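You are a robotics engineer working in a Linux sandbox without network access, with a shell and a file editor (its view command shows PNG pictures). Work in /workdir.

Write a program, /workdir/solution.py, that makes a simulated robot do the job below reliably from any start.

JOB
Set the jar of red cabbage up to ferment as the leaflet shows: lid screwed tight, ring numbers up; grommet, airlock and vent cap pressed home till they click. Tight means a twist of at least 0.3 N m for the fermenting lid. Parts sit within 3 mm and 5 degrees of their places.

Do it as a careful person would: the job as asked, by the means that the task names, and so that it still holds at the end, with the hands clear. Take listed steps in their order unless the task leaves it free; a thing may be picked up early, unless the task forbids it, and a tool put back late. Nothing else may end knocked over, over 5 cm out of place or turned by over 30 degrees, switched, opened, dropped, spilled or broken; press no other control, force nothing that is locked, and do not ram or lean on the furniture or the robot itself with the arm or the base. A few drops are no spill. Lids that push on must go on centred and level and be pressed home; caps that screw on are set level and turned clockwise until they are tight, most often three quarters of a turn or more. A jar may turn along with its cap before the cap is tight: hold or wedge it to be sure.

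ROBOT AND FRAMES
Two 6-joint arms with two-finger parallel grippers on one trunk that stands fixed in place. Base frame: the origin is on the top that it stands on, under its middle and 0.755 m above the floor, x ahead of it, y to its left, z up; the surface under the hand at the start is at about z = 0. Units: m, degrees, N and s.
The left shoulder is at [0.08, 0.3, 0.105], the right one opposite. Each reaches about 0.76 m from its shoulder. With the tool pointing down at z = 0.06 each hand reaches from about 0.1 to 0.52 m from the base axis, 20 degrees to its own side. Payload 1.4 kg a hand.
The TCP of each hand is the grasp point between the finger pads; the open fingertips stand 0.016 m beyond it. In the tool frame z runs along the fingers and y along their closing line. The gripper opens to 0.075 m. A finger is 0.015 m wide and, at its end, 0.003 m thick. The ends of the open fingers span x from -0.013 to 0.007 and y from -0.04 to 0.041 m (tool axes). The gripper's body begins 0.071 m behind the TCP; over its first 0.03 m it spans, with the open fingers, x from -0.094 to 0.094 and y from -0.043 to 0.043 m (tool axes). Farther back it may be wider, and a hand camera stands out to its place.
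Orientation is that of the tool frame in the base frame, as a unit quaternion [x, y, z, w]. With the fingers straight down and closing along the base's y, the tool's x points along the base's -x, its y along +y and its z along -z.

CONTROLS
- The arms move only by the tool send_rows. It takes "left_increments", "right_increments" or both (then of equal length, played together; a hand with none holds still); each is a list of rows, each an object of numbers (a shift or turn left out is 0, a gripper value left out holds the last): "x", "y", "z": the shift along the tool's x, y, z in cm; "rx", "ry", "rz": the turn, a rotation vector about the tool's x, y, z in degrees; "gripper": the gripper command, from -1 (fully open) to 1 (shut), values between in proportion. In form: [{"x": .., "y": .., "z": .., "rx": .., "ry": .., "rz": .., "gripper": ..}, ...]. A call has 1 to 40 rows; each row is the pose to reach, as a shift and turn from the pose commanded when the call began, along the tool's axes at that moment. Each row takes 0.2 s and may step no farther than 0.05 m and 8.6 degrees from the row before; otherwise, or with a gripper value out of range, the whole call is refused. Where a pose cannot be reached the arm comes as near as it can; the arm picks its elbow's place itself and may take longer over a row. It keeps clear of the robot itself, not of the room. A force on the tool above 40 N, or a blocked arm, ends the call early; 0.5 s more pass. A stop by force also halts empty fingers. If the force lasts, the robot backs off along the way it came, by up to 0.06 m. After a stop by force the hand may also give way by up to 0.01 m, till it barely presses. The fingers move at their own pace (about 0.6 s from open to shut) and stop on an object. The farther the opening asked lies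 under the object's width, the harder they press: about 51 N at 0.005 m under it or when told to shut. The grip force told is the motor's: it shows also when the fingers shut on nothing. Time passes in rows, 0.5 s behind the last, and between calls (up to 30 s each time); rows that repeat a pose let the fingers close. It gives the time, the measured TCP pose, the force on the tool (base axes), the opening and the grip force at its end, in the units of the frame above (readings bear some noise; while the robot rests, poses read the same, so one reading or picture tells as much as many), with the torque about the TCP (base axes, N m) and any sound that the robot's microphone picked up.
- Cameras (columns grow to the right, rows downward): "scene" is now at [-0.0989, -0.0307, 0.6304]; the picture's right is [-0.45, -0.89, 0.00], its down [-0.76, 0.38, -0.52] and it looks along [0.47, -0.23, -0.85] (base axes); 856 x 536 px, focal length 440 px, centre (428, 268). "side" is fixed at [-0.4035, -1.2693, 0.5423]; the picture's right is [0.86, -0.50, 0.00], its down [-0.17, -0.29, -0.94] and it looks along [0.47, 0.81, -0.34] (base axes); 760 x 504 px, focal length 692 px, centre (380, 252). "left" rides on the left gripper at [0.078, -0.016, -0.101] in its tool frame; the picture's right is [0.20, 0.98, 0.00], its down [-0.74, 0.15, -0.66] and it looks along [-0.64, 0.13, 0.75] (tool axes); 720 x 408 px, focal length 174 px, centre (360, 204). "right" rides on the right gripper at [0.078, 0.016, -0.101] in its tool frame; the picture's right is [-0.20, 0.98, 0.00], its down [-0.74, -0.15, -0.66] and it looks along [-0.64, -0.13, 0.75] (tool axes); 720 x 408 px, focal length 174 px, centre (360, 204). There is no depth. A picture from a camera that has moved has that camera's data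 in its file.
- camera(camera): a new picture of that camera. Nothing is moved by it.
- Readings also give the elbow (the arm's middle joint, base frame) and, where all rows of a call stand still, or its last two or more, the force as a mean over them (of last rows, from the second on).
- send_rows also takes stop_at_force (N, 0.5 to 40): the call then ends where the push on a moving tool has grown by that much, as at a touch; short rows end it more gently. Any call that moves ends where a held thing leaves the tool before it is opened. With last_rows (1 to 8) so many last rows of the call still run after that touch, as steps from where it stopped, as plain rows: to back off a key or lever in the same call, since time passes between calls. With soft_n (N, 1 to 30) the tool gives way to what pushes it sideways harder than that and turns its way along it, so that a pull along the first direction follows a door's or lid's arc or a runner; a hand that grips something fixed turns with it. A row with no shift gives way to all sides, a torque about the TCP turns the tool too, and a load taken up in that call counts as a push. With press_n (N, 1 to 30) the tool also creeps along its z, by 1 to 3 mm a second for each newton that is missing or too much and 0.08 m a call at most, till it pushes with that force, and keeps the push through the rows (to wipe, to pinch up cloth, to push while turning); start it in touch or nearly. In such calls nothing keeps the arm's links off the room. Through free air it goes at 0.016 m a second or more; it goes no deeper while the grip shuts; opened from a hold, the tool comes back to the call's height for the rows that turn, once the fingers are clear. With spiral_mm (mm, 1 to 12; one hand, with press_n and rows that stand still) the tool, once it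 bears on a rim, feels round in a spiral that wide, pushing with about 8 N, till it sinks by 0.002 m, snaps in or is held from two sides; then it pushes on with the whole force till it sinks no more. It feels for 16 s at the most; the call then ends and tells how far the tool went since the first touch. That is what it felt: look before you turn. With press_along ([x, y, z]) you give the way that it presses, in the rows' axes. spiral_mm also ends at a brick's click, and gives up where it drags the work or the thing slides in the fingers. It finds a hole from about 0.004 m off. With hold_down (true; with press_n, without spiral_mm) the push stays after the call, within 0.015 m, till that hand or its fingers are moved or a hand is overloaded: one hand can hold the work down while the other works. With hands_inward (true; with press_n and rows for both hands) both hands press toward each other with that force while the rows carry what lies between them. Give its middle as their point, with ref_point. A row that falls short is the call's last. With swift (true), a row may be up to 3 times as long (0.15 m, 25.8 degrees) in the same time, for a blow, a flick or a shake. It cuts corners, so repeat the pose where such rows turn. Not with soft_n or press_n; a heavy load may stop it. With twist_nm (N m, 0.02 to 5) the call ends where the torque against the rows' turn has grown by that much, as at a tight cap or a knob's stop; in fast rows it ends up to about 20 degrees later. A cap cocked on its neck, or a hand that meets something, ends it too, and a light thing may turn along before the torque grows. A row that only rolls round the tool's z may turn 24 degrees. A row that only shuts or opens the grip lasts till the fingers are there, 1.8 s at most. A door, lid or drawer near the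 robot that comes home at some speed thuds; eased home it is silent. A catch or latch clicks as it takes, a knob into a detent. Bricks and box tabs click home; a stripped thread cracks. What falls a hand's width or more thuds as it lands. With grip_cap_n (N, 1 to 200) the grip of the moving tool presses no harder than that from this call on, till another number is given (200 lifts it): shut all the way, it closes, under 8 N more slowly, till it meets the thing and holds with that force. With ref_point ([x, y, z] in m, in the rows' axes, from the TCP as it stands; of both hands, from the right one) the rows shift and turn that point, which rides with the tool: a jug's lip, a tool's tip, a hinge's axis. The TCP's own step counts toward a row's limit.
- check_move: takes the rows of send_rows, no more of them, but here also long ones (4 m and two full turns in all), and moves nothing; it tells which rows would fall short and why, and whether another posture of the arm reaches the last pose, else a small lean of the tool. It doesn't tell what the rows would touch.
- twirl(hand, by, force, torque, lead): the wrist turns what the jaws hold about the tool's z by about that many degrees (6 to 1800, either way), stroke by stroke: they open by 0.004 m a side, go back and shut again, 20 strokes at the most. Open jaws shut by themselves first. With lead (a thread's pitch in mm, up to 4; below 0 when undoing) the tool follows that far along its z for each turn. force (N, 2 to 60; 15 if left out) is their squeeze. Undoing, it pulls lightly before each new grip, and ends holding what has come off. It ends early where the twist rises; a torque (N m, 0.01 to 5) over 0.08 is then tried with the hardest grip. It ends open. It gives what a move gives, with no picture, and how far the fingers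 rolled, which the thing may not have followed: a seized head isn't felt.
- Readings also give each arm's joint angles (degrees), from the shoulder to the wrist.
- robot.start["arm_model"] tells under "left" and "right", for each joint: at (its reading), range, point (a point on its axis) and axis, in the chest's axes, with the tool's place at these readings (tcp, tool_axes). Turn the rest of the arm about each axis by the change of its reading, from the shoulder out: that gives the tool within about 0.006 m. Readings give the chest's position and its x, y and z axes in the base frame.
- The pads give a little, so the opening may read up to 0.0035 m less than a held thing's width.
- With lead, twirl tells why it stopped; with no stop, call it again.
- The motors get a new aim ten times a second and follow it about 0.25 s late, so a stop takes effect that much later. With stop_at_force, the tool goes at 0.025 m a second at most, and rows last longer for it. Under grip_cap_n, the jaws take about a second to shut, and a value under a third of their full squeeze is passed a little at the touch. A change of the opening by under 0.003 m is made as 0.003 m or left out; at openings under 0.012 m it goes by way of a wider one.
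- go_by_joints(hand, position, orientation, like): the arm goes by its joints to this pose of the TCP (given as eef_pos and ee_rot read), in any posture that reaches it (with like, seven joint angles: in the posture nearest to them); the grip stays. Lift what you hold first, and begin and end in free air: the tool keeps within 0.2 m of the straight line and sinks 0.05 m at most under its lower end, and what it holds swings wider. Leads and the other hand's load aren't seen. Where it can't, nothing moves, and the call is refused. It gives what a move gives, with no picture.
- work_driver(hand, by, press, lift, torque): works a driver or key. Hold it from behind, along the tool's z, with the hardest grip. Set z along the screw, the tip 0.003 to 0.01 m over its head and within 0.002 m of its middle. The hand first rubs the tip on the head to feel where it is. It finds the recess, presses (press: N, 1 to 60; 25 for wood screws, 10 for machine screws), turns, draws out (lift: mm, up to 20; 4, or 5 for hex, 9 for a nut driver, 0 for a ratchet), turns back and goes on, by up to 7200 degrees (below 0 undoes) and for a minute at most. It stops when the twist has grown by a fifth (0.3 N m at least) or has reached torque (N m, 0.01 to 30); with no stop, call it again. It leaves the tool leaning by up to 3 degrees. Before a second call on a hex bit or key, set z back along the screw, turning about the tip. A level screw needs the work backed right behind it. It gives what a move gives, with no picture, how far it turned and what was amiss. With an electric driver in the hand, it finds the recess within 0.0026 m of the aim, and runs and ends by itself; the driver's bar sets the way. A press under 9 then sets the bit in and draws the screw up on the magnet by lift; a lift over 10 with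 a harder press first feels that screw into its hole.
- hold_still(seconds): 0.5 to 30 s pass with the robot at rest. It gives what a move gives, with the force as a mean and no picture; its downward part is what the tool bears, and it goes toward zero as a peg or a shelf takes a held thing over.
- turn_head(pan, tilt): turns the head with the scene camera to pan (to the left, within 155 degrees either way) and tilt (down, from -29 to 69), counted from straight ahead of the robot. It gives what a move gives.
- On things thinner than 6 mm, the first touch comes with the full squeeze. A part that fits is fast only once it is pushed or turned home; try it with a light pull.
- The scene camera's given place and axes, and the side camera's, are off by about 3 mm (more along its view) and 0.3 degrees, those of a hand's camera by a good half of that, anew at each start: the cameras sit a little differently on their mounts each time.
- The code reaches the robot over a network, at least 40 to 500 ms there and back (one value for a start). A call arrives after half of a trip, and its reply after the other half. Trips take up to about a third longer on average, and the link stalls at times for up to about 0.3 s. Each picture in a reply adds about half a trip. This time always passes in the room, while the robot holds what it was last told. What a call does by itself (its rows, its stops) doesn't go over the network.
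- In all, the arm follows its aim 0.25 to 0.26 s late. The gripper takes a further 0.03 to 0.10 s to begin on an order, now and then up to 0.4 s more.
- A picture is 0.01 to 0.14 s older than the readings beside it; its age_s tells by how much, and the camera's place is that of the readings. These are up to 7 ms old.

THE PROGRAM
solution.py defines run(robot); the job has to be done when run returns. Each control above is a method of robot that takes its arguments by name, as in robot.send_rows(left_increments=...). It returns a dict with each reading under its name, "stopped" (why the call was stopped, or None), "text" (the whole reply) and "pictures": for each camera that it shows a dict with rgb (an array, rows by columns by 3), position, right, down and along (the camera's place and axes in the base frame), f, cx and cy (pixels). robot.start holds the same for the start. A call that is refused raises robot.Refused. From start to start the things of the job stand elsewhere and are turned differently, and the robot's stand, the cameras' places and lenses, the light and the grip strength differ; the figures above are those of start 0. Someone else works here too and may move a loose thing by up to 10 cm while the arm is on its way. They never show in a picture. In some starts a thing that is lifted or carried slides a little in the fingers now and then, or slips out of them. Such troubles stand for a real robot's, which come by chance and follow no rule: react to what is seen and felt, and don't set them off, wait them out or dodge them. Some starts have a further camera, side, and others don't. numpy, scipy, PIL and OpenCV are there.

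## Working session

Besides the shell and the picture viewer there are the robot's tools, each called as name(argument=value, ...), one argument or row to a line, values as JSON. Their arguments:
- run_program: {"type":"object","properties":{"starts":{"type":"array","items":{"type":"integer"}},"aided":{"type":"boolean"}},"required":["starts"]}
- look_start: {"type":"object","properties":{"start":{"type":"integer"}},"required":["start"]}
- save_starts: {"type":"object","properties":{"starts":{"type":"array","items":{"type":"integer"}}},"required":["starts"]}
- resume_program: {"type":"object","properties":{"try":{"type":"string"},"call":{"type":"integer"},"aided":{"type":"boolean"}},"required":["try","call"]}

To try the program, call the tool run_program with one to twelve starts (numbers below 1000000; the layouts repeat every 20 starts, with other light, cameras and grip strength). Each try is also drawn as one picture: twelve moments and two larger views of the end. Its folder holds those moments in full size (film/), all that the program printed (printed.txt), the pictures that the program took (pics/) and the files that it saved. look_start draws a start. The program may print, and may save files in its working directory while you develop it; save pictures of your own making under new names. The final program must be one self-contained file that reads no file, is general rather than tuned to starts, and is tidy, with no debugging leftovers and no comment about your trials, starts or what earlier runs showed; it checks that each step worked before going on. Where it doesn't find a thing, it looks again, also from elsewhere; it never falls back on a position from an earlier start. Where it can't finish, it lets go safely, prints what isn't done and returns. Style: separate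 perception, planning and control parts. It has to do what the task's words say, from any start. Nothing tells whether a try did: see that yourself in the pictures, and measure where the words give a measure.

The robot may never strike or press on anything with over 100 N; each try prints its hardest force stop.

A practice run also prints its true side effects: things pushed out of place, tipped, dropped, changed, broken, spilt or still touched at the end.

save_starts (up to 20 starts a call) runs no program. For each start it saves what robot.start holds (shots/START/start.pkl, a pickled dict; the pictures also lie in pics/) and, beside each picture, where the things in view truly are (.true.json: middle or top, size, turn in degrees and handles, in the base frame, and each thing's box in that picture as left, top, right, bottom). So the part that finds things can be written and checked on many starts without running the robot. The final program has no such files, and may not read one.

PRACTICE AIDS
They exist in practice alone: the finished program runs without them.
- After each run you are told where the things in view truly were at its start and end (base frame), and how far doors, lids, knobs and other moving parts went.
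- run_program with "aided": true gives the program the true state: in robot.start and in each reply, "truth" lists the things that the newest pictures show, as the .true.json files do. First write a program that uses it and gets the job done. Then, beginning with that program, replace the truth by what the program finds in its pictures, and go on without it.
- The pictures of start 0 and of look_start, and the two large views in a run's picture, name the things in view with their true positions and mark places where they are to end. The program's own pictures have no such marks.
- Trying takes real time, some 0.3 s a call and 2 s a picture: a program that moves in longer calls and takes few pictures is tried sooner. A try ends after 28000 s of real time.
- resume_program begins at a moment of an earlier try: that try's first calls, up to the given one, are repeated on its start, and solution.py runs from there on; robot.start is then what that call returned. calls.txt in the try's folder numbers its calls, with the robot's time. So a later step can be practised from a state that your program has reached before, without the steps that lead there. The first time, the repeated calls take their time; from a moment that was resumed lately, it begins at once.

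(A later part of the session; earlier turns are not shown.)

```bash
cd /workdir && cat dev/t95.py; cat dev/build.sh; cat dev/hooks.py; ls runs/048_start404; grep -a " X \|^X" runs/048_start404/log.txt 2>/dev/null | head -100
```

```text
"""which calls of the lid step change the truth: t95.py NNN [start]"""
import sys,pickle,numpy as np,glob,collections
np.set_printoptions(suppress=True,precision=1,linewidth=200)
def recs(f):
    f=open(f,'rb')
    while True:
        try: yield pickle.load(f)
        except Exception: return
N=('jar of red cabbage','press plate','stoneware weight','fermenting lid'); C=collections.defaultdict(lambda:np.zeros(3))
for f in sorted(glob.glob('/workdir/runs/%s_*/shift.pkl'%sys.argv[1])):
    last=None; show=any(s in f for s in sys.argv[2:]); T={}
    if show: print('---',f.split('/')[-2])
    for r in recs(f):
        T.update(r['truth'])
        if not all(k in T for k in N+('fermenting board',)): continue
        b=np.array(T['fermenting board'][0])*(1,1,0); now=np.round((np.array([T[k][0] for k in N])-b)*1000).astype(int); yaw=[int(T[k][1]) for k in N]
        st=[s for s in r['stack'] if s not in('send','follow','run','put_in','attempt','screw','_l','_c','look')][:3]; kind='/'.join(st)+(' cap%s'%r['cap'] if r['cap'] else '')
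        if last is not None:
            d=np.abs(now-last)[:3,:2].sum(1); C[kind]+=(1,d[0],d[1]+d[2])
            if show and (d.any() or yaw[:3]!=ly[:3]): print(r['n'],'%-34s'%kind,'jar',now[0,:2],'plate',now[1,:2],'weight',now[2,:2],'lid',now[3],'yaw',yaw,'tilt',[T[k][2] for k in N])
        last,ly=now,yaw
for k,v in sorted(C.items(),key=lambda x:-x[1][2]):
    if v[1:].any(): print('%-40s calls %3d jar changes %2d content changes %2d'%(k,*v))
#!/bin/bash
# build.sh [extra files]: concatenates src + extras into solution.py
cd /workdir; cat src/p*.py "$@" > solution.py; python3 -m py_compile solution.py && wc -l solution.py


# ---- dev hooks
import pickle as _pk, time as _time
np.set_printoptions(linewidth=200,precision=2,suppress=True)
_LOG=[]; _TRUTH={}; _txt=open('log.txt','w'); _G={'calls':0,'tag':'survey','rows':[],'n':0}
def say(*a): print(*a,file=_txt,flush=True)
_call=Rig.call
def _c(self,control,**k):
    _G['calls']+=1
    r=_call(self,control,**k)
    if 'clock' in r: _G['moved']=_G['calls']
    for t in r.get('truth',[]) or []: _TRUTH[t['name']]=dict(t,at=_G['calls'])
    if r.get('stopped'): say('STOPPED',r['stopped'])
    for key in r:
        if key not in self.robot.start and key not in('pictures',) and 'mean force' not in key and 'joints allow' not in key and key not in('taken','stops so far'): say('  key',key,r[key])
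    for w in ('click','thud','crack','sound'):
        if w in r.get('text',''): say('  SOUND',[l for l in r['text'].split('\n') if w in l]); break
    return r
Rig.call=_c
_look=Rig.look
_pf=open('log.pkl','wb')
def _l(self,camera,things=(),picture=None):
    p=picture or self.picture(camera)
    v=_look(self,camera,things,p)
    p=dict(p); p['rgb']=cv2.imencode('.png',p['rgb'],[cv2.IMWRITE_PNG_COMPRESSION,1])[1]
    v.n=len(_LOG); _LOG.append(1)
    _pk.dump(dict(tag=_G['tag'],cam=camera,pic=p,last={k:x for k,x in self.readings.items() if k not in('pictures','text','truth')},truth=dict(_TRUTH),T=v.T,cov=v.cov,fit=v.fit,base=self.sight.base,
        gain=np.median(self.sight.gains[camera],0) if self.sight.gains[camera] else 1,states={k:m.state.copy() for k,m in self.sight.models.items()},blocks=[(b.corners,b.planes) for b in v.blocks]),_pf); _pf.flush()
    if v.fit<0.6: say('  pic',v.n,camera,'fit %.2f'%v.fit)
    return v
Rig.look=_l
def begin(room):
    _G['room']=room; st=room.rig.robot.start
    _pk.dump({k:v for k,v in st.items() if k!='pictures'},open('start.pkl','wb'))
    for t in st.get('truth',[]) or []: _TRUTH[t['name']]=dict(t,at=0)
def _key(r): return '%.1f_%.4f_%.4f'%(r['clock'],r['left_eef_pos'][0],r['right_eef_pos'][0])
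def save_state():
    room=_G['room']; rig=room.rig; st=rig.robot.start
    d=dict(start={k:st[k] for k in('arm_model','chest position')},pictures={c:st['pictures'][c] for c in SIDES},base=rig.sight.base,gains=rig.sight.gains,
        models={k:{a:getattr(m,a) for a in('state','cov','seen_at') if hasattr(m,a)} for k,m in rig.sight.models.items()},
        hands={k:{a:getattr(h,a) for a in('aim','bias','way','load','lost')} for k,h in rig.hands.items()},calls=_G.get('moved',0),truth=_TRUTH,
        loose={p.name:(s.T,s.cov) for p,s in room.loose.items()},placed={p.name:(s.T,s.cov) for p,s in room.placed.items()})
    _pk.dump(d,open('state_%s.pkl'%_key(rig.readings),'wb'))
_prepare=prepare
def prepare(robot):
    if robot.start['clock']<1: return _prepare(robot)
    import glob
    num=lambda k: np.array([float(x) for x in k.split('_')])*(.002,1,1)
    f=min(glob.glob('/workdir/runs/*/state_*.pkl'),key=lambda f: norm(num(f.split('state_')[1][:-4])-num(_key(robot.start))))
    mid=globals().get('MID_STEP')
    if mid:
        here=robot.camera(camera='scene')['truth']
        run_=max(glob.glob('/workdir/runs/%s'%mid),key=lambda r: sum(t['name']==u['name'] and norm(np.subtract(t['centre'],u['centre']))<.003 for t in here for u in _pk.load(open(r+'/start.pkl','rb'))['truth']))
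        f=max((f for f in glob.glob(run_+'/state_*.pkl') if float(f.split('state_')[1].split('_')[0])<robot.start['clock']),key=lambda f: float(f.split('state_')[1].split('_')[0]))
    say('resumed',_key(robot.start),f); d=_pk.load(open(f,'rb'))
    robot.start.update(d['start']); robot.start['pictures']=d['pictures']; rig=Rig(robot); S=rig.sight; S.base,S.gains=d['base'],d['gains']
    S.models={l.name:ArmModel(S.arms[l.name],S.base,l.told) for l in S.lenses.values()}; S.models['scene']=HeadModel(S.base)
    for k,x in d['models'].items(): S.models[k].__dict__.update(x)
    for k,x in d['hands'].items(): rig.hands[k].__dict__.update(x)
    room=Room(rig); P={p.name:p for p in(*PARTS,JAR)}; _G['calls']=d['calls']; _TRUTH.update(d['truth'])
    room.loose,room.placed=({P[n]:Sighting(P[n],*x) for n,x in d[k].items()} for k in('loose','placed'))
    rig.clicks=room.clicks_due=sum(s.finish=='click' and s.part in room.placed for s in LEAFLET)
    begin(room)
    if mid:
        part=next(s.part for s in LEAFLET if s.part not in room.placed); room.handled.add(part); room.loose.pop(part,None)
        for h in rig.hands.values(): h.aim,h.way,h.load,h.lost=h.q+h.bias,np.zeros(6),np.zeros(6),True
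        room.empty_hands()
    return room
def mark(step):
    _G['tag']=step.part.name; _G['rows']=[]; _G['n']=LEAFLET.index(step)+1; save_state()
    say('==',step.part.name,'t=%.0f'%_G['room'].rig.readings['clock'],'resume at',_G.get('moved',0),'cpu %.0f'%_time.process_time())
def in_tool(tool,goal):
    d=difference(tool,goal); return np.r_[goal[:3,:3].T@d[:3]/MM,goal[:3,:3].T@d[3:]/DEG]
def tell(s):
    out='%s q%.2f (m%.2f s%.2f sh%.1f) at %s tilt %.1f'%(s.part.name.split()[-1],s.quality,s.match,s.sharp,s.shown,np.round(s.place/MM,1),angle_between(s.axis,UP)/DEG)
    t=_TRUTH.get({'jar':'jar of red cabbage'}.get(s.part.name,s.part.name)); b=_TRUTH.get('fermenting board')
    if t and b and s.part is not JAR: out+=' | true %s tilt %s%s'%(np.round((np.array(t['centre'])-np.r_[b['centre'][:2],0])/MM),t['tilt'],'' if t['at']>=_G['calls']-2 else ' (old)')
    return out
def _crop(v,ss,size=230):
    c=v.project(ss[0].place[None])[0]; r=max(ss[0].part.shape.reach*1.45,.028)*v.focal/v.depth(ss[0].place)*max(1,norm(ss[0].place-v.eye)/v.depth(ss[0].place))**.7
    sc=size/2/r; up=unit(v.project(ss[0].place[None]+UP*1e-3)[0]-c); R=np.array([[-up[1],up[0]],[-up[0],-up[1]]])*sc
    M=np.c_[R,size/2-R@c]
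    im=cv2.warpAffine((np.clip(v.image/255,0,1)**.75*255).astype(np.uint8),M,(size,size),flags=cv2.INTER_CUBIC)
    for q,col in zip(ss,[(255,0,255)]+[(0,255,255)]*9):
        P=q.part.shape.outline(q.T,v.eye)[0]; ok=v.sees(P,[o.solid for o in ss if o is not q])
        for p in v.project(P[ok])@M[:,:2].T+M[:,2]: cv2.circle(im,(int(p[0]*16),int(p[1]*16)),11,col,-1,cv2.LINE_AA,4)
    return im
_ff=open('fits.pkl','wb')
def note(label,ss,expected=None):
    vs={}
    for s in ss:
        for e in getattr(s,'edges',[]): vs.setdefault(e.view.n,e.view)
    say(' ',label,'c%d'%_G['calls'],'pics',list(vs),tell(ss[0]),*(['moved',in_tool(ss[0].seen@turn(Z,0),expected)[:5]] if expected is not None else []))
    if ss[1:]: say('      ',*['%s s%.2f sh%.1f'%(s.part.name.split()[-1],s.sharp,s.shown)+(str(np.round(s.place/MM,1)) if s.part is PLATE else '') for s in ss[1:]],'cam',np.round(difference(ss[0].seen,ss[0].T)[:3]/MM,1))
    _pk.dump(dict(label=label,tag=_G['tag'],parts=[(s.part.name,s.T,s.quality) for s in ss],views={n:v.T for n,v in vs.items()}),_ff); _ff.flush()
    for n,v in list(vs.items())[:1 if label=='look' else 2]:
        im=_crop(v,ss); cv2.putText(im,'%s %d'%(label,n),(3,14),0,.45,(255,255,0),1); _G['rows'].append(im)
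    ims=_G['rows'][-30:]; ims=ims+[np.zeros_like(ims[0])]*(-len(ims)%6) if ims else []
    if ims: cv2.imwrite('ov%d.jpg'%_G['n'],np.vstack([np.hstack(ims[i:i+6]) for i in range(0,len(ims),6)])[...,::-1])
def truly(part):
    t=_TRUTH.get(part.name); b=_TRUTH.get('fermenting board')
    return 'true %s tilt %s%s'%(np.round((np.array(t['centre'])-np.r_[b['centre'][:2],0])/MM),t['tilt'],'' if t['at']>=_G['calls']-2 else ' (old)') if t and b else ''
def finish():
    room=_G.get('room')
    if room:
        room.rig.picture('scene'); say('== end t=%.0f cpu %.0f calls %d'%(room.rig.readings['clock'],_time.process_time(),_G['calls']))
        for st in LEAFLET: say('  FINAL',st.part.name,truly(st.part))
_run=run
def run(robot):
    try: _run(robot)
    except Exception as e:
        import traceback; say(traceback.format_exc()); print('CRASH',repr(e)[:80])
calls.txt
film
film.png
fits.pkl
log.pkl
log.txt
ov3.jpg
pics
printed.txt
solution.py
start.pkl
state_147.2_0.3026_0.2245.pkl
X trial 0 -0.7
  X top    off [-0.15  0.14  4.71] F [0.1, 0.4, -2.0] jar [0 0] pl [-1  0] w [-1 -1] lid [  1   2 164] tilt 0 1 yaw -93.0
  X down   off [-0.42  0.5   3.26] F [-1.1, 2.1, -1.2] jar [0 0] pl [-1  0] w [-1 -1] lid [  1   2 163] tilt 0 1 yaw -93.0
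  X down   off [-0.27 -0.32  1.31] F [-4.3, 4.4, -4.0] jar [0 0] pl [-1  0] w [-1 -1] lid [  1   1 161] tilt 0 1 yaw -93.0
  X down   off [-0.17 -0.22  1.32] F [-1.9, 2.8, -1.7] jar [0 0] pl [-1  0] w [-1 -1] lid [  1   1 161] tilt 0 1 yaw -93.0
  X down   off [-0.06 -0.79  0.92] F [-2.5, 2.0, -1.9] jar [0 0] pl [-1  0] w [-1 -1] lid [  1   0 161] tilt 0 1 yaw -93.0
  X down   off [-0.17 -1.14 -3.4 ] F [-2.3, 2.6, -2.1] jar [0 0] pl [-1  0] w [-1 -1] lid [  1   0 156] tilt 0 2 yaw -93.0
  X down   off [ 0.02 -1.22 -3.38] F [0.9, -2.3, 3.5] jar [0 0] pl [-1  0] w [-1 -1] lid [  1   0 156] tilt 0 2 yaw -93.0
  X down   off [ 0.45 -0.74 -3.79] F [1.0, -1.0, 2.2] jar [0 0] pl [-1  0] w [-1 -1] lid [  1   0 156] tilt 0 2 yaw -93.0
  X down   off [-0.68 -0.68 -6.89] F [-1.2, 1.6, -0.1] jar [0 0] pl [0 0] w [ 0 -1] lid [  1   0 153] tilt 0 2 yaw -92.0
  X down   off [-0.68 -0.78 -6.89] F [-0.9, 1.2, 0.4] jar [0 0] pl [0 0] w [ 0 -1] lid [  1   0 153] tilt 0 2 yaw -92.0
  X down   off [ 0.31 -0.46 -6.76] F [-0.7, 0.0, 3.0] jar [0 0] pl [0 0] w [ 0 -1] lid [  1   0 153] tilt 0 2 yaw -92.0
  X down   off [ 0.   -0.68 -6.87] F [-2.8, 2.0, 0.8] jar [0 0] pl [0 0] w [ 0 -1] lid [  1   0 153] tilt 0 2 yaw -92.0
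  X down   off [-0.41 -1.09 -6.89] F [1.1, -1.0, 5.3] jar [0 0] pl [0 0] w [ 0 -1] lid [  1   0 153] tilt 0 2 yaw -92.0
  X bear   off [ 0.33 -0.29 -6.98] F [-0.9, 1.1, 4.5] jar [0 0] pl [0 0] w [ 0 -1] lid [  1   0 153] tilt 0 3 yaw -92.0
  X ease   off [ 0.25  0.   -6.38] F [1.0, -2.7, 1.5] jar [0 0] pl [0 0] w [ 0 -1] lid [  1   0 153] tilt 0 3 yaw -92.0
  X up     off [-0.43 -2.03 11.23] F [-2.6, 4.0, -3.6] jar [0 0] pl [0 0] w [ 0 -1] lid [  1  -1 171] tilt 0 3 yaw -92.0
X trial -1 0.5
  X top    off [-1.29  0.66  6.06] F [-1.1, 0.9, -3.6] jar [0 0] pl [0 0] w [ 0 -1] lid [  0   2 166] tilt 0 2 yaw -92.0
  X down   off [-1.33  1.23  6.15] F [-0.2, 0.6, 0.2] jar [0 0] pl [0 0] w [ 0 -1] lid [  1   2 166] tilt 0 2 yaw -92.0
  X down   off [-1.66  1.28  3.87] F [-2.8, 3.6, -3.2] jar [0 0] pl [0 0] w [ 0 -1] lid [  0   2 164] tilt 0 2 yaw -92.0
  X down   off [-1.86  0.91  3.06] F [-2.4, 1.7, -1.4] jar [0 0] pl [0 0] w [ 0 -1] lid [  0   2 163] tilt 0 2 yaw -92.0
  X down   off [-1.86  0.8   3.16] F [0.2, 0.2, 1.2] jar [0 0] pl [0 0] w [ 0 -1] lid [  0   2 163] tilt 0 2 yaw -92.0
  X down   off [-1.84  0.9   2.94] F [-3.4, 4.3, -1.3] jar [0 0] pl [0 0] w [ 0 -1] lid [  0   2 163] tilt 0 2 yaw -92.0
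  X down   off [-1.35  1.12  2.96] F [-0.4, 0.3, 2.9] jar [0 0] pl [0 0] w [ 0 -1] lid [  0   2 163] tilt 0 2 yaw -92.0
  X down   off [-1.25  0.92  2.86] F [-1.7, 1.4, 1.1] jar [0 0] pl [0 0] w [ 0 -1] lid [  0   2 163] tilt 0 2 yaw -92.0
  X down   off [-1.01  0.99  3.03] F [-1.7, 2.8, 1.6] jar [0 0] pl [0 0] w [ 0 -1] lid [  1   2 163] tilt 0 3 yaw -92.0
  X down   off [-1.02  0.86  3.01] F [-3.5, 3.9, 0.8] jar [0 0] pl [0 0] w [ 0 -1] lid [  1   2 164] tilt 0 3 yaw -92.0
  X down   off [-1.02  0.76  2.91] F [-1.7, 2.7, 2.1] jar [0 0] pl [0 0] w [ 0 -1] lid [  1   2 164] tilt 0 3 yaw -92.0
  X down   off [-1.13  0.44  3.  ] F [-3.7, 5.5, 1.6] jar [0 0] pl [0 0] w [ 0 -1] lid [  1   1 164] tilt 0 3 yaw -92.0
  X down   off [-1.    0.55  2.99] F [-2.1, 1.8, 5.2] jar [1 0] pl [0 0] w [ 0 -1] lid [  1   1 164] tilt 0 3 yaw -92.0
  X bear   off [-0.38  1.05  2.81] F [-1.4, 0.7, 6.0] jar [1 0] pl [0 0] w [ 0 -1] lid [  1   1 164] tilt 0 3 yaw -92.0
  X ease   off [-0.99  0.95  3.61] F [-2.9, 2.6, -3.6] jar [1 0] pl [0 0] w [ 0 -1] lid [  1   1 164] tilt 0 3 yaw -92.0
X trial 0 -0.7
  X top    off [0.5  0.35 4.94] F [-0.6, 0.1, -1.1] jar [1 0] pl [0 0] w [ 0 -1] lid [  0   0 165] tilt 0 1 yaw -92.0
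  X down   off [ 0.37 -0.47  5.05] F [-0.9, 2.2, -1.9] jar [1 0] pl [0 0] w [ 0 -1] lid [  0   0 165] tilt 0 1 yaw -92.0
  X down   off [0.72 0.36 3.79] F [-3.4, 4.7, -4.6] jar [1 0] pl [0 0] w [ 0 -1] lid [  0   0 164] tilt 0 1 yaw -92.0
  X down   off [ 0.42 -0.12  3.6 ] F [-1.7, 2.4, -1.7] jar [1 0] pl [0 0] w [ 0 -1] lid [  0   0 164] tilt 0 1 yaw -92.0
  X down   off [-0.07 -0.55  3.06] F [-0.3, -0.4, -0.6] jar [1 0] pl [0 0] w [ 0 -1] lid [  0   0 163] tilt 0 1 yaw -92.0
  X down   off [ 0.81 -0.67  0.3 ] F [-2.3, 3.3, -2.9] jar [1 0] pl [0 0] w [ 0 -1] lid [  1  -1 160] tilt 0 1 yaw -92.0
  X down   off [ 1.38 -0.69  0.3 ] F [-1.0, 0.3, 1.0] jar [1 0] pl [0 0] w [ 0 -1] lid [  1  -1 160] tilt 0 1 yaw -92.0
  X down   off [ 1.08 -1.08 -0.01] F [-0.3, 0.8, 0.6] jar [1 0] pl [0 0] w [ 0 -1] lid [  1  -1 160] tilt 0 1 yaw -92.0
  X down   off [ 1.18 -0.87 -0.11] F [-1.2, 0.4, 0.6] jar [1 0] pl [0 0] w [ 0 -1] lid [  1  -1 160] tilt 0 1 yaw -92.0
  X down   off [ 0.42 -0.13 -5.89] F [-1.7, 3.6, -3.3] jar [1 0] pl [0 0] w [ 0 -1] lid [  1   0 154] tilt 0 2 yaw -92.0
  X down   off [ 0.42 -0.13 -5.89] F [-1.0, 2.0, 0.1] jar [1 0] pl [0 0] w [ 0 -1] lid [  1   0 154] tilt 0 2 yaw -92.0
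  X down   off [ 0.35 -0.02 -6.61] F [-1.9, 3.4, -1.2] jar [1 0] pl [0 0] w [ 0 -1] lid [  1  -1 153] tilt 0 2 yaw -92.0
  X down   off [ 0.45 -0.02 -6.81] F [-1.1, 2.0, -0.3] jar [1 0] pl [0 0] w [ 0 -1] lid [  1  -1 153] tilt 0 2 yaw -92.0
  X bear   off [ 0.14 -0.33 -6.83] F [-1.4, 3.6, -1.8] jar [1 0] pl [0 0] w [ 0 -1] lid [  1  -1 153] tilt 0 2 yaw -92.0
  X ease   off [-0.68 -0.12 -5.62] F [-1.4, 3.0, -3.1] jar [1 0] pl [0 0] w [ 0 -1] lid [  0   0 154] tilt 0 2 yaw -92.0
  X up     off [ 0.46 -0.71 13.14] F [-2.3, 3.2, -3.4] jar [1 0] pl [0 0] w [ 0 -1] lid [  1  -1 173] tilt 0 2 yaw -92.0
X trial -1 0.5
  X top    off [-0.88  0.81  6.51] F [0.1, -0.2, -0.1] jar [1 0] pl [0 0] w [ 0 -1] lid [  0   0 166] tilt 0 1 yaw -92.0
  X down   off [-1.08 -0.18  4.25] F [1.5, -1.6, 3.1] jar [1 0] pl [0 0] w [ 0 -1] lid [  0   0 164] tilt 0 1 yaw -92.0
  X down   off [-0.04 -0.07  2.53] F [0.9, -1.7, 2.1] jar [1 0] pl [0 0] w [ 0 -1] lid [  1  -1 162] tilt 0 1 yaw -92.0
  X down   off [-0.41 -0.39  0.27] F [-0.3, 1.4, -0.1] jar [1 0] pl [0 0] w [ 0 -1] lid [  1  -1 160] tilt 0 2 yaw -92.0
  X down   off [-0.45 -0.98 -2.69] F [-1.6, 2.5, -2.4] jar [1 0] pl [0 0] w [ 0 -1] lid [  1  -1 157] tilt 0 2 yaw -92.0
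  X down   off [-0.18 -0.91 -2.69] F [0.3, -0.6, 1.1] jar [1 0] pl [0 0] w [ 0 -1] lid [  1  -1 157] tilt 0 2 yaw -92.0
  X down   off [-0.63 -0.7  -3.92] F [0.7, -1.0, 2.3] jar [1 0] pl [0 0] w [ 0 -1] lid [  1  -1 156] tilt 0 2 yaw -92.0
  X down   off [-0.62 -0.61 -4.74] F [-0.1, 0.3, -0.8] jar [1 0] pl [0 0] w [ 0 -1] lid [  1  -1 155] tilt 0 2 yaw -92.0
  X down   off [-0.41 -1.29 -6.06] F [-1.4, 2.1, -0.8] jar [1 0] pl [0 0] w [ 0 -1] lid [  2  -2 154] tilt 0 3 yaw -92.0
  X down   off [-0.98 -0.72 -6.48] F [-1.2, 1.5, 1.5] jar [ 1 -1] pl [ 1 -1] w [ 1 -2] lid [  1  -1 154] tilt 0 3 yaw -92.0
  X down   off [-0.36 -0.12 -6.67] F [-0.2, -0.8, 3.4] jar [ 1 -1] pl [ 1 -1] w [ 1 -2] lid [  1  -1 153] tilt 0 3 yaw -92.0
  X down   off [-0.57 -0.12 -6.78] F [-4.4, 3.6, 0.2] jar [ 1 -1] pl [ 1 -1] w [ 1 -2] lid [  1  -1 154] tilt 0 3 yaw -92.0
  X down   off [-0.37 -0.12 -6.78] F [-1.3, 1.6, 3.9] jar [ 1 -1] pl [ 1 -1] w [ 1 -2] lid [  1  -1 154] tilt 0 3 yaw -92.0
  X bear   off [-1.38 -0.95 -6.72] F [-3.7, 6.0, 0.2] jar [ 1 -1] pl [ 1 -1] w [ 1 -2] lid [  1  -1 154] tilt 0 3 yaw -92.0
  X ease   off [-1.81 -0.84 -5.71] F [-2.4, 4.2, -3.4] jar [ 1 -1] pl [ 1 -1] w [ 1 -2] lid [  1  -1 154] tilt 0 3 yaw -92.0
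  X up     off [-1.08 -2.11 13.44] F [-1.9, 2.9, -2.8] jar [ 1 -1] pl [ 1 -1] w [ 1 -2] lid [  2  -2 173] tilt 0 3 yaw -92.0
X trial 1 -1.7
  X top    off [ 0.41 -1.25  6.09] F [-2.2, 3.0, -4.2] jar [ 1 -1] pl [ 1 -1] w [ 1 -2] lid [  1   0 166] tilt 0 1 yaw -92.0
  X down   off [ 0.72 -2.13  4.57] F [-1.0, 0.7, 0.5] jar [ 1 -1] pl [ 1 -1] w [ 1 -2] lid [  2  -1 164] tilt 0 1 yaw -92.0
  X down   off [ 1.03 -2.23  3.46] F [-1.4, 2.3, -0.2] jar [ 1 -1] pl [ 1 -1] w [ 1 -2] lid [  2  -1 164] tilt 0 1 yaw -92.0
  X down   off [ 0.93 -1.76 -0.35] F [-1.4, 2.3, -1.3] jar [ 1 -1] pl [ 1 -1] w [ 1 -2] lid [  2  -1 159] tilt 0 2 yaw -92.0
  X down   off [ 1.26 -1.68 -1.47] F [-1.7, 0.8, -1.1] jar [ 1 -1] pl [ 1 -1] w [ 1 -2] lid [  2  -1 159] tilt 0 2 yaw -92.0
  X down   off [ 1.41 -1.88 -4.12] F [-2.7, 2.3, -2.0] jar [ 1 -1] pl [ 1 -1] w [ 1 -2] lid [  2  -2 156] tilt 0 2 yaw -92.0
  X down   off [ 0.73 -1.88 -4.96] F [-2.6, 3.9, -3.4] jar [ 1 -1] pl [ 1 -1] w [ 1 -2] lid [  2  -2 155] tilt 0 2 yaw -92.0
  X down   off [ 0.73 -2.   -5.37] F [-0.9, 0.2, 0.3] jar [ 1 -1] pl [ 1 -1] w [ 1 -2] lid [  2  -2 154] tilt 0 3 yaw -92.0
  X down   off [-0.65 -1.32 -6.21] F [-1.6, 2.9, -0.9] jar [ 1 -1] pl [ 2 -2] w [ 2 -3] lid [  1  -1 154] tilt 0 3 yaw -92.0
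  X down   off [-1.25 -2.16 -6.05] F [-4.4, 6.6, -2.6] jar [ 1 -1] pl [ 2 -2] w [ 2 -3] lid [  1  -1 154] tilt 0 3 yaw -92.0
  X down   off [-0.75 -1.69 -6.15] F [-2.2, 2.8, 1.6] jar [ 1 -1] pl [ 2 -2] w [ 2 -3] lid [  1  -1 154] tilt 0 3 yaw -92.0
  X down   off [-1.05 -2.16 -6.05] F [0.9, -1.6, 5.1] jar [ 1 -1] pl [ 2 -2] w [ 2 -3] lid [  1  -1 154] tilt 0 3 yaw -92.0
  X down   off [-0.74 -1.26 -6.54] F [-2.9, 4.1, 0.5] jar [ 1 -1] pl [ 2 -2] w [ 2 -3] lid [  1  -1 154] tilt 0 3 yaw -92.0
  X bear   off [-0.51 -1.07 -6.64] F [-2.5, 2.4, 3.1] jar [ 1 -1] pl [ 2 -2] w [ 2 -3] lid [  1  -1 154] tilt 0 3 yaw -92.0
  X ease   off [-1.43 -1.57 -5.76] F [-3.6, 6.0, -3.8] jar [ 1 -1] pl [ 2 -2] w [ 2 -3] lid [  1  -1 154] tilt 0 3 yaw -92.0
  X up     off [-1.59 -2.2  12.47] F [-2.9, 3.1, -3.8] jar [ 1 -1] pl [ 2 -2] w [ 2 -3] lid [  1  -1 172] tilt 0 3 yaw -92.0
X trial 0 -0.7
  X top    off [-1.36 -0.5   8.18] F [-2.8, 3.6, -4.1] jar [ 1 -1] pl [ 2 -2] w [ 2 -3] lid [  0   1 168] tilt 0 1 yaw -92.0
  X down   off [-1.9  -0.92  5.6 ] F [-1.7, 1.5, -2.4] jar [ 1 -1] pl [ 2 -2] w [ 2 -3] lid [  0   0 165] tilt 0 1 yaw -92.0
  X down   off [-1.7  -0.82  5.51] F [0.4, 0.6, 1.1] jar [ 1 -1] pl [ 2 -2] w [ 2 -3] lid [  0   0 165] tilt 0 1 yaw -92.0
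  X down   off [-1.88 -1.25  4.38] F [-2.0, 2.5, -2.2] jar [ 1 -1] pl [ 2 -2] w [ 2 -3] lid [  1   0 164] tilt 0 1 yaw -92.0
  X down   off [-1.87 -1.56  2.32] F [-2.7, 2.5, -3.5] jar [ 1 -1] pl [ 2 -2] w [ 2 -3] lid [  1   0 162] tilt 0 2 yaw -92.0
  X down   off [-1.65 -2.07  0.79] F [-0.6, 1.9, -0.9] jar [ 1 -1] pl [ 2 -2] w [ 2 -3] lid [  1   0 160] tilt 0 2 yaw -92.0
  X down   off [-1.42 -1.77 -0.02] F [-0.3, 0.8, -0.4] jar [ 1 -1] pl [ 2 -2] w [ 2 -3] lid [  1  -1 160] tilt 0 2 yaw -92.0
  X down   off [-1.32 -1.77 -0.02] F [-0.7, 0.1, 0.9] jar [ 1 -1] pl [ 2 -2] w [ 2 -3] lid [  1  -1 160] tilt 0 2 yaw -92.0
  X down   off [-0.82 -1.1  -4.3 ] F [-1.4, 1.2, -0.8] jar [ 1 -1] pl [ 2 -2] w [ 2 -3] lid [  1  -1 155] tilt 0 3 yaw -92.0
  X down   off [-1.33 -1.5  -4.21] F [0.5, -1.4, 2.0] jar [ 1 -1] pl [ 2 -2] w [ 2 -3] lid [  1  -1 155] tilt 0 3 yaw -92.0
  X down   off [-1.02 -1.3  -4.5 ] F [0.2, -0.2, 1.1] jar [ 1 -1] pl [ 2 -2] w [ 2 -3] lid [  1  -1 155] tilt 0 3 yaw -92.0
  X down   off [-1.58 -1.74 -6.07] F [-2.9, 3.3, -2.4] jar [ 1 -1] pl [ 2 -2] w [ 2 -3] lid [  1  -1 154] tilt 0 3 yaw -92.0
  X down   off [-1.07 -1.53 -6.16] F [-1.1, 2.4, 1.2] jar [ 1 -1] pl [ 3 -2] w [ 3 -3] lid [  1  -1 154] tilt 0 3 yaw -92.0
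  X bear   off [-1.11 -1.56 -6.16] F [-2.6, 3.2, 0.5] jar [ 1 -1] pl [ 3 -2] w [ 3 -3] lid [  1  -1 154] tilt 0 3 yaw -92.0
  X ease   off [-1.38 -1.85 -5.77] F [0.3, -0.5, 0.4] jar [ 1 -1] pl [ 3 -2] w [ 3 -3] lid [  1  -1 154] tilt 0 3 yaw -92.0
```

```bash
cd /workdir && awk '/== fermenting lid/{p=1} p' runs/046_start424/log.txt | cut -c1-220 | head -70; python3 dev/t95.py 046 424 404 | head -60
```

```text
== fermenting lid t=224 resume at 108 cpu 42
grasp direct left lean 22 width 45 cost 3.9
  look c114 pics [46, 11, 5] lid q0.90 (m0.93 s0.87 sh2.5) at [-44.1 231.   36.4] tilt 0.6 | true [-44. 231.  37.] tilt 0
  look c116 pics [47, 46] lid q0.88 (m0.93 s0.84 sh2.0) at [-43.8 231.1  36.3] tilt 0.8 | true [-44. 231.  37.] tilt 0
  at grasp [-0.92 -0.8  -0.84 -0.12  0.04 -0.25]
  look c118 pics [48, 47, 46] lid q0.82 (m0.88 s0.78 sh2.9) at [-43.8 231.1  36.3] tilt 0.8 | true [-44. 231.  37.] tilt 0
  at grasp [ 0.42 -0.02  0.01 -0.16  0.55 -0.18]
  closed 44.8 force 46.0
  watcher right
    merits [0.79 0.74 0.72]
  measure c125 pics [49, 50] lid q0.26 (m0.07 s0.39 sh1.5) at [  1.3  -1.2 191.7] tilt 0.1 | true [  2.  -1. 174.] tilt 1 moved [0.73 0.28 1.48 0.15 0.34]
       jar s0.53 sh1.4 cam [ 0.2  0.5 -1.4]
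  offset [ 1.35 -1.25 32.29] entry 2.2 tilt 0.1
STOPPED stopped in row 8 (left hand): the held thing left the tool; the commanded pose is now the measured one
  key stopped in row 8 (left hand) the held thing left the tool; the commanded pose is now the measured one
TROUBLE stopped in row 8 (left hand): the held thing left the tool; the commanded pose is now the measured one true [  0.   0. 152.] tilt 0 
  setting down at [ 60.  140.   36.5] [ 0. -0.  1.] cost 5.3966635303967285
grasp direct left lean 22 width 45 cost 3.6
  look c139 pics [52] lid q0.80 (m0.80 s0.81 sh1.0) at [ 59.  141.1  36.5] tilt 0.5 | true [ 60. 140.  37.] tilt 0
  look c141 pics [53, 52] lid q0.75 (m0.79 s0.72 sh2.0) at [ 59.5 140.7  36.3] tilt 0.3 | true [ 60. 140.  37.] tilt 0
  at grasp [-1.52 -0.57 -1.83  0.    0.06  0.07]
  look c143 pics [54, 53, 52] lid q0.73 (m0.74 s0.73 sh2.9) at [ 59.  141.3  36.7] tilt 0.3 | true [ 60. 140.  37.] tilt 0
  at grasp [-0.28 -1.13 -0.14 -0.32  0.56  0.43]
  closed 44.8 force 45.5
  watcher right
    merits [1.42 1.42 1.37]
  measure c151 pics [55, 56] lid q0.62 (m0.53 s0.67 sh1.7) at [  1.1  -1.9 181.4] tilt 0.2 | true [  2.  -3. 182.] tilt 1 moved [ 0.27  0.06 -0.07  0.02  0.37]
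       jar s0.82 sh1.0 cam [-1.2 -0.2  1.3]
  offset [ 1.07 -1.77 21.98] entry 2.2 tilt 0.2
  poised [-0.11  0.43  0.34 -0.17 -0.13]
    merits [0.62 0.89 1.25]
  measure c158 pics [57, 58] lid q0.46 (m0.38 s0.51 sh1.7) at [ -1.7  -2.7 171.5] tilt 1.4 | true [  0.  -2. 164.] tilt 1 moved [-3.59 -0.22  5.81  1.18  0.19]
       jar s0.84 sh0.4 cam [-2.6  1.1 -0.6]
  offset [-1.97 -2.16 12.08] entry 2.2 tilt 1.4
  poised [ 0.61  0.44  0.51 -0.82 -0.34]
  lowered None [-1.7   1.76  0.23] [1.7, -3.9, 5.7]
    merits [0.34 0.46 0.65]
  measure c165 pics [59, 60] lid q0.67 (m0.61 s0.70 sh1.7) at [ -1.4   0.4 153. ] tilt 0.8 | true [  0.   2. 153.] tilt 1 moved [ 2.52 -0.6  -5.68 -0.04 -0.29]
       jar s0.00 sh0.0 cam [-0.5  1.9  0.3]
  offset [-1.18  0.18 -6.41] entry 2.2 tilt 0.8
  pushed 3 [-0.06 -0.27 -7.28] [-2.6, 1.7, -0.6] open 44.8 true [  1.   1. 152.] tilt 1
  pushed 5 [-0.3  -0.57 -7.68] [-1.5, -0.2, 5.6] open 44.8 true [  1.   0. 152.] tilt 0
    merits [0.67 0.67 0.66]
  measure c170 pics [61, 62] lid q0.68 (m0.61 s0.72 sh1.7) at [ -0.3  -1.1 152.3] tilt 0.2 | true [  1.   0. 152.] tilt 0 moved [ 0.01 -0.38  0.43 -0.23 -0.06]
       jar s0.00 sh0.0 cam [-0.4  1.8  0.2]
  offset [-0.24 -1.02 -7.08] entry 2.2 tilt 0.2
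  turned 20 lag -0.1 twist 0.13 net -0.01 [-0.25 -0.56 -7.03] [3.3, -4.9, 7.7]
  turned 39 lag 0.4 twist 0.14 net 0.00 [ 0.02 -0.15 -7.33] [1.7, -2.9, 5.9]
  turned 58 lag 0.7 twist 0.12 net -0.01 [ 0.16  0.07 -7.78] [-2.9, 1.6, -0.3]
  turned 78 lag 0.7 twist 0.10 net -0.02 [ 0.4   0.17 -7.88] [-3.6, 2.4, -0.4]
  turned 97 lag 0.2 twist 0.14 net 0.01 [ 0.44  0.15 -8.19] [-4.9, 4.2, -1.1]
  turned 117 lag 0.4 twist 0.11 net -0.01 [ 0.47  0.01 -8.46] [-5.8, 3.2, -0.4]
  turned 120 lag -0.1 twist 0.10 net -0.02 [ 0.26 -0.07 -8.37] [-5.4, 2.2, -1.5]
  closed 45.8 force 44.9
    merits [0.72 0.72 0.72]
  measure c186 pics [63, 64] lid q0.72 (m0.62 s0.79 sh1.2) at [ -0.7  -0.1 151. ] tilt 0.6 | true [  1.   0. 150.] tilt 0 moved [-1.    0.87 -0.6  -0.32  0.19]
       jar s0.00 sh0.0 cam [-0.2 -0.   0. ]
  offset [-0.53 -0.32 -8.39] entry 2.2 tilt 0.6
  turned 20 lag 1.1 twist 0.12 net 0.01 [-0.07  0.37 -8.72] [2.1, -3.4, 6.5]
  turned 39 lag 1.0 twist 0.16 net 0.04 [-0.05  0.51 -9.1 ] [0.6, -1.8, 4.0]
  turned 58 lag 1.2 twist 0.15 net 0.03 [-0.29  0.1  -9.31] [-1.2, 1.2, 1.9]
  turned 78 lag 1.0 twist 0.07 net -0.05 [-0.05  0.07 -9.6 ] [-1.2, 1.3, 2.9]
  turned 97 lag 1.3 twist 0.16 net 0.04 [ 0.21  0.11 -9.78] [-0.2, -0.2, 2.4]
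  turned 117 lag 0.9 twist 0.14 net 0.02 [  0.45   0.12 -10.17] [-3.9, 3.0, -0.1]
  turned 135 lag 1.1 twist 0.12 net -0.00 [  0.65   0.4  -10.34] [-2.9, 2.6, 1.3]
  closed 44.5 force 42.8
    merits [0.68 0.67 0.69]
  measure c201 pics [65, 66] lid q0.68 (m0.66 s0.69 sh1.3) at [ -0.8  -0.6 149.9] tilt 0.3 | true [  1.   0. 149.] tilt 0 moved [-0.85  0.02  0.2  -0.88 -0.24]
       jar s0.00 sh0.0 cam [-0.1 -0.1  0.1]
  offset [-0.67 -0.59 -9.47] entry 2.2 tilt 0.3
--- 046_start404
115 stroke/try_straight/enter          jar [-1  1] plate [-3  2] weight [-3  2] lid [ -1   1 152] yaw [-90, -93, 8, -37] tilt [0, 0, 0, 0]
118 glide/seat                         jar [-1  1] plate [-3  3] weight [-3  2] lid [ -1   1 152] yaw [-90, -93, 8, -38] tilt [0, 0, 0, 0]
129 strokes                            jar [-1  1] plate [-3  2] weight [-3  2] lid [ -1   1 151] yaw [-90, -93, 8, -153] tilt [0, 0, 0, 0]
142 strokes                            jar [-1  1] plate [-3  2] weight [-3  2] lid [ -1   1 149] yaw [-90, -93, 7, 110] tilt [0, 0, 0, 0]
154 strokes                            jar [-1  1] plate [-3  2] weight [-3  2] lid [ -1   1 148] yaw [-91, -93, 7, 15] tilt [0, 0, 0, 0]
177 strokes                            jar [-1  1] plate [-2  2] weight [-3  2] lid [ -1   1 146] yaw [-91, -93, 7, 156] tilt [0, 0, 0, 0]
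179 ease/release/strokes               jar [-1  1] plate [-3  2] weight [-3  2] lid [ -1   1 146] yaw [-91, -93, 7, 155] tilt [0, 0, 0, 0]
187 strokes                            jar [0 0] plate [-2  2] weight [-3  2] lid [  0   0 146] yaw [-93, -95, 5, 140] tilt [0, 0, 0, 0]
--- 046_start424
126 glide/try_straight/enter           jar [ 0 -1] plate [ 1 -2] weight [ 1 -3] lid [  0   0 152] yaw [-90, -88, 4, -45] tilt [0, 0, 0, 0]
128 glide/withdraw/empty_hands         jar [0 0] plate [-1 -2] weight [-1 -3] lid [-11  -1 187] yaw [-90, -87, 5, -45] tilt [0, 0, 0, 7]
163 stroke/try_straight/enter          jar [0 0] plate [ 0 -1] weight [ 0 -2] lid [  0   2 153] yaw [-89, -87, 5, -43] tilt [1, 1, 1, 1]
166 glide/seat                         jar [1 0] plate [ 0 -2] weight [ 0 -3] lid [  0   1 152] yaw [-89, -87, 6, -43] tilt [1, 1, 1, 1]
167 press/push/seat                    jar [1 0] plate [ 1 -2] weight [ 1 -3] lid [  1   1 152] yaw [-89, -87, 6, -43] tilt [0, 0, 0, 1]
168 press/push/seat                    jar [1 0] plate [ 0 -2] weight [ 1 -3] lid [  1   0 152] yaw [-89, -87, 6, -43] tilt [0, 0, 0, 0]
172 strokes                            jar [1 0] plate [ 0 -3] weight [ 1 -4] lid [  1   0 152] yaw [-89, -87, 6, -62] tilt [0, 0, 0, 0]
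173 strokes                            jar [1 0] plate [ 0 -3] weight [ 1 -4] lid [  1   0 151] yaw [-89, -87, 5, -81] tilt [0, 0, 0, 0]
187 strokes                            jar [1 0] plate [ 0 -3] weight [ 1 -4] lid [  1  -1 150] yaw [-90, -87, 5, 179] tilt [0, 0, 0, 0]
202 strokes                            jar [ 1 -1] plate [ 1 -3] weight [ 1 -4] lid [  1  -1 149] yaw [-90, -88, 5, 44] tilt [0, 0, 0, 0]
203 strokes                            jar [1 0] plate [ 0 -3] weight [ 1 -4] lid [  1  -1 149] yaw [-90, -88, 5, 25] tilt [0, 0, 0, 0]
207 strokes                            jar [1 0] plate [ 0 -3] weight [ 0 -4] lid [  1   0 148] yaw [-90, -88, 5, -53] tilt [0, 0, 0, 0]
208 strokes                            jar [1 0] plate [ 0 -3] weight [ 1 -4] lid [  1   0 147] yaw [-90, -88, 5, -71] tilt [0, 0, 0, 0]
216 strokes                            jar [ 1 -1] plate [ 1 -3] weight [ 1 -4] lid [  1  -1 147] yaw [-90, -88, 5, -90] tilt [0, 0, 0, 0]
217 strokes                            jar [ 1 -1] plate [ 0 -3] weight [ 1 -4] lid [  1  -1 147] yaw [-90, -88, 5, -109] tilt [0, 0, 0, 0]
220 strokes                            jar [ 1 -1] plate [ 0 -3] weight [ 1 -4] lid [  1  -1 146] yaw [-90, -88, 4, -168] tilt [0, 0, 0, 0]
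223 strokes                            jar [ 1 -1] plate [ 0 -3] weight [ 1 -4] lid [  1  -1 146] yaw [-91, -88, 4, 152] tilt [0, 0, 0, 0]
233 strokes                            jar [1 0] plate [ 0 -3] weight [ 0 -4] lid [  1   0 146] yaw [-91, -89, 4, 135] tilt [0, 0, 0, 0]
234 ease/release                       jar [1 0] plate [ 0 -3] weight [ 0 -4] lid [  1   0 146] yaw [-91, -89, 3, 135] tilt [0, 0, 0, 0]
strokes                                  calls 300 jar changes 32 content changes 61
stroke/try_straight/enter                calls   9 jar changes  3 content changes 26
glide/seat                               calls   8 jar changes  4 content changes 12
press/push/seat                          calls  16 jar changes  2 content changes 10
ease/release/strokes                     calls  29 jar changes  4 content changes 10
grip/release/strokes cap200              calls  29 jar changes  4 content changes  4
glide/withdraw/empty_hands               calls   1 jar changes  1 content changes  4
glide/try_straight/enter                 calls  10 jar changes  1 content changes  3
grip/strokes cap5                        calls  29 jar changes  1 content changes  2
grip/take/strokes cap50                  calls  29 jar changes  0 content changes  2
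travel/try_move/move                     calls  45 jar changes  1 content changes  1
```

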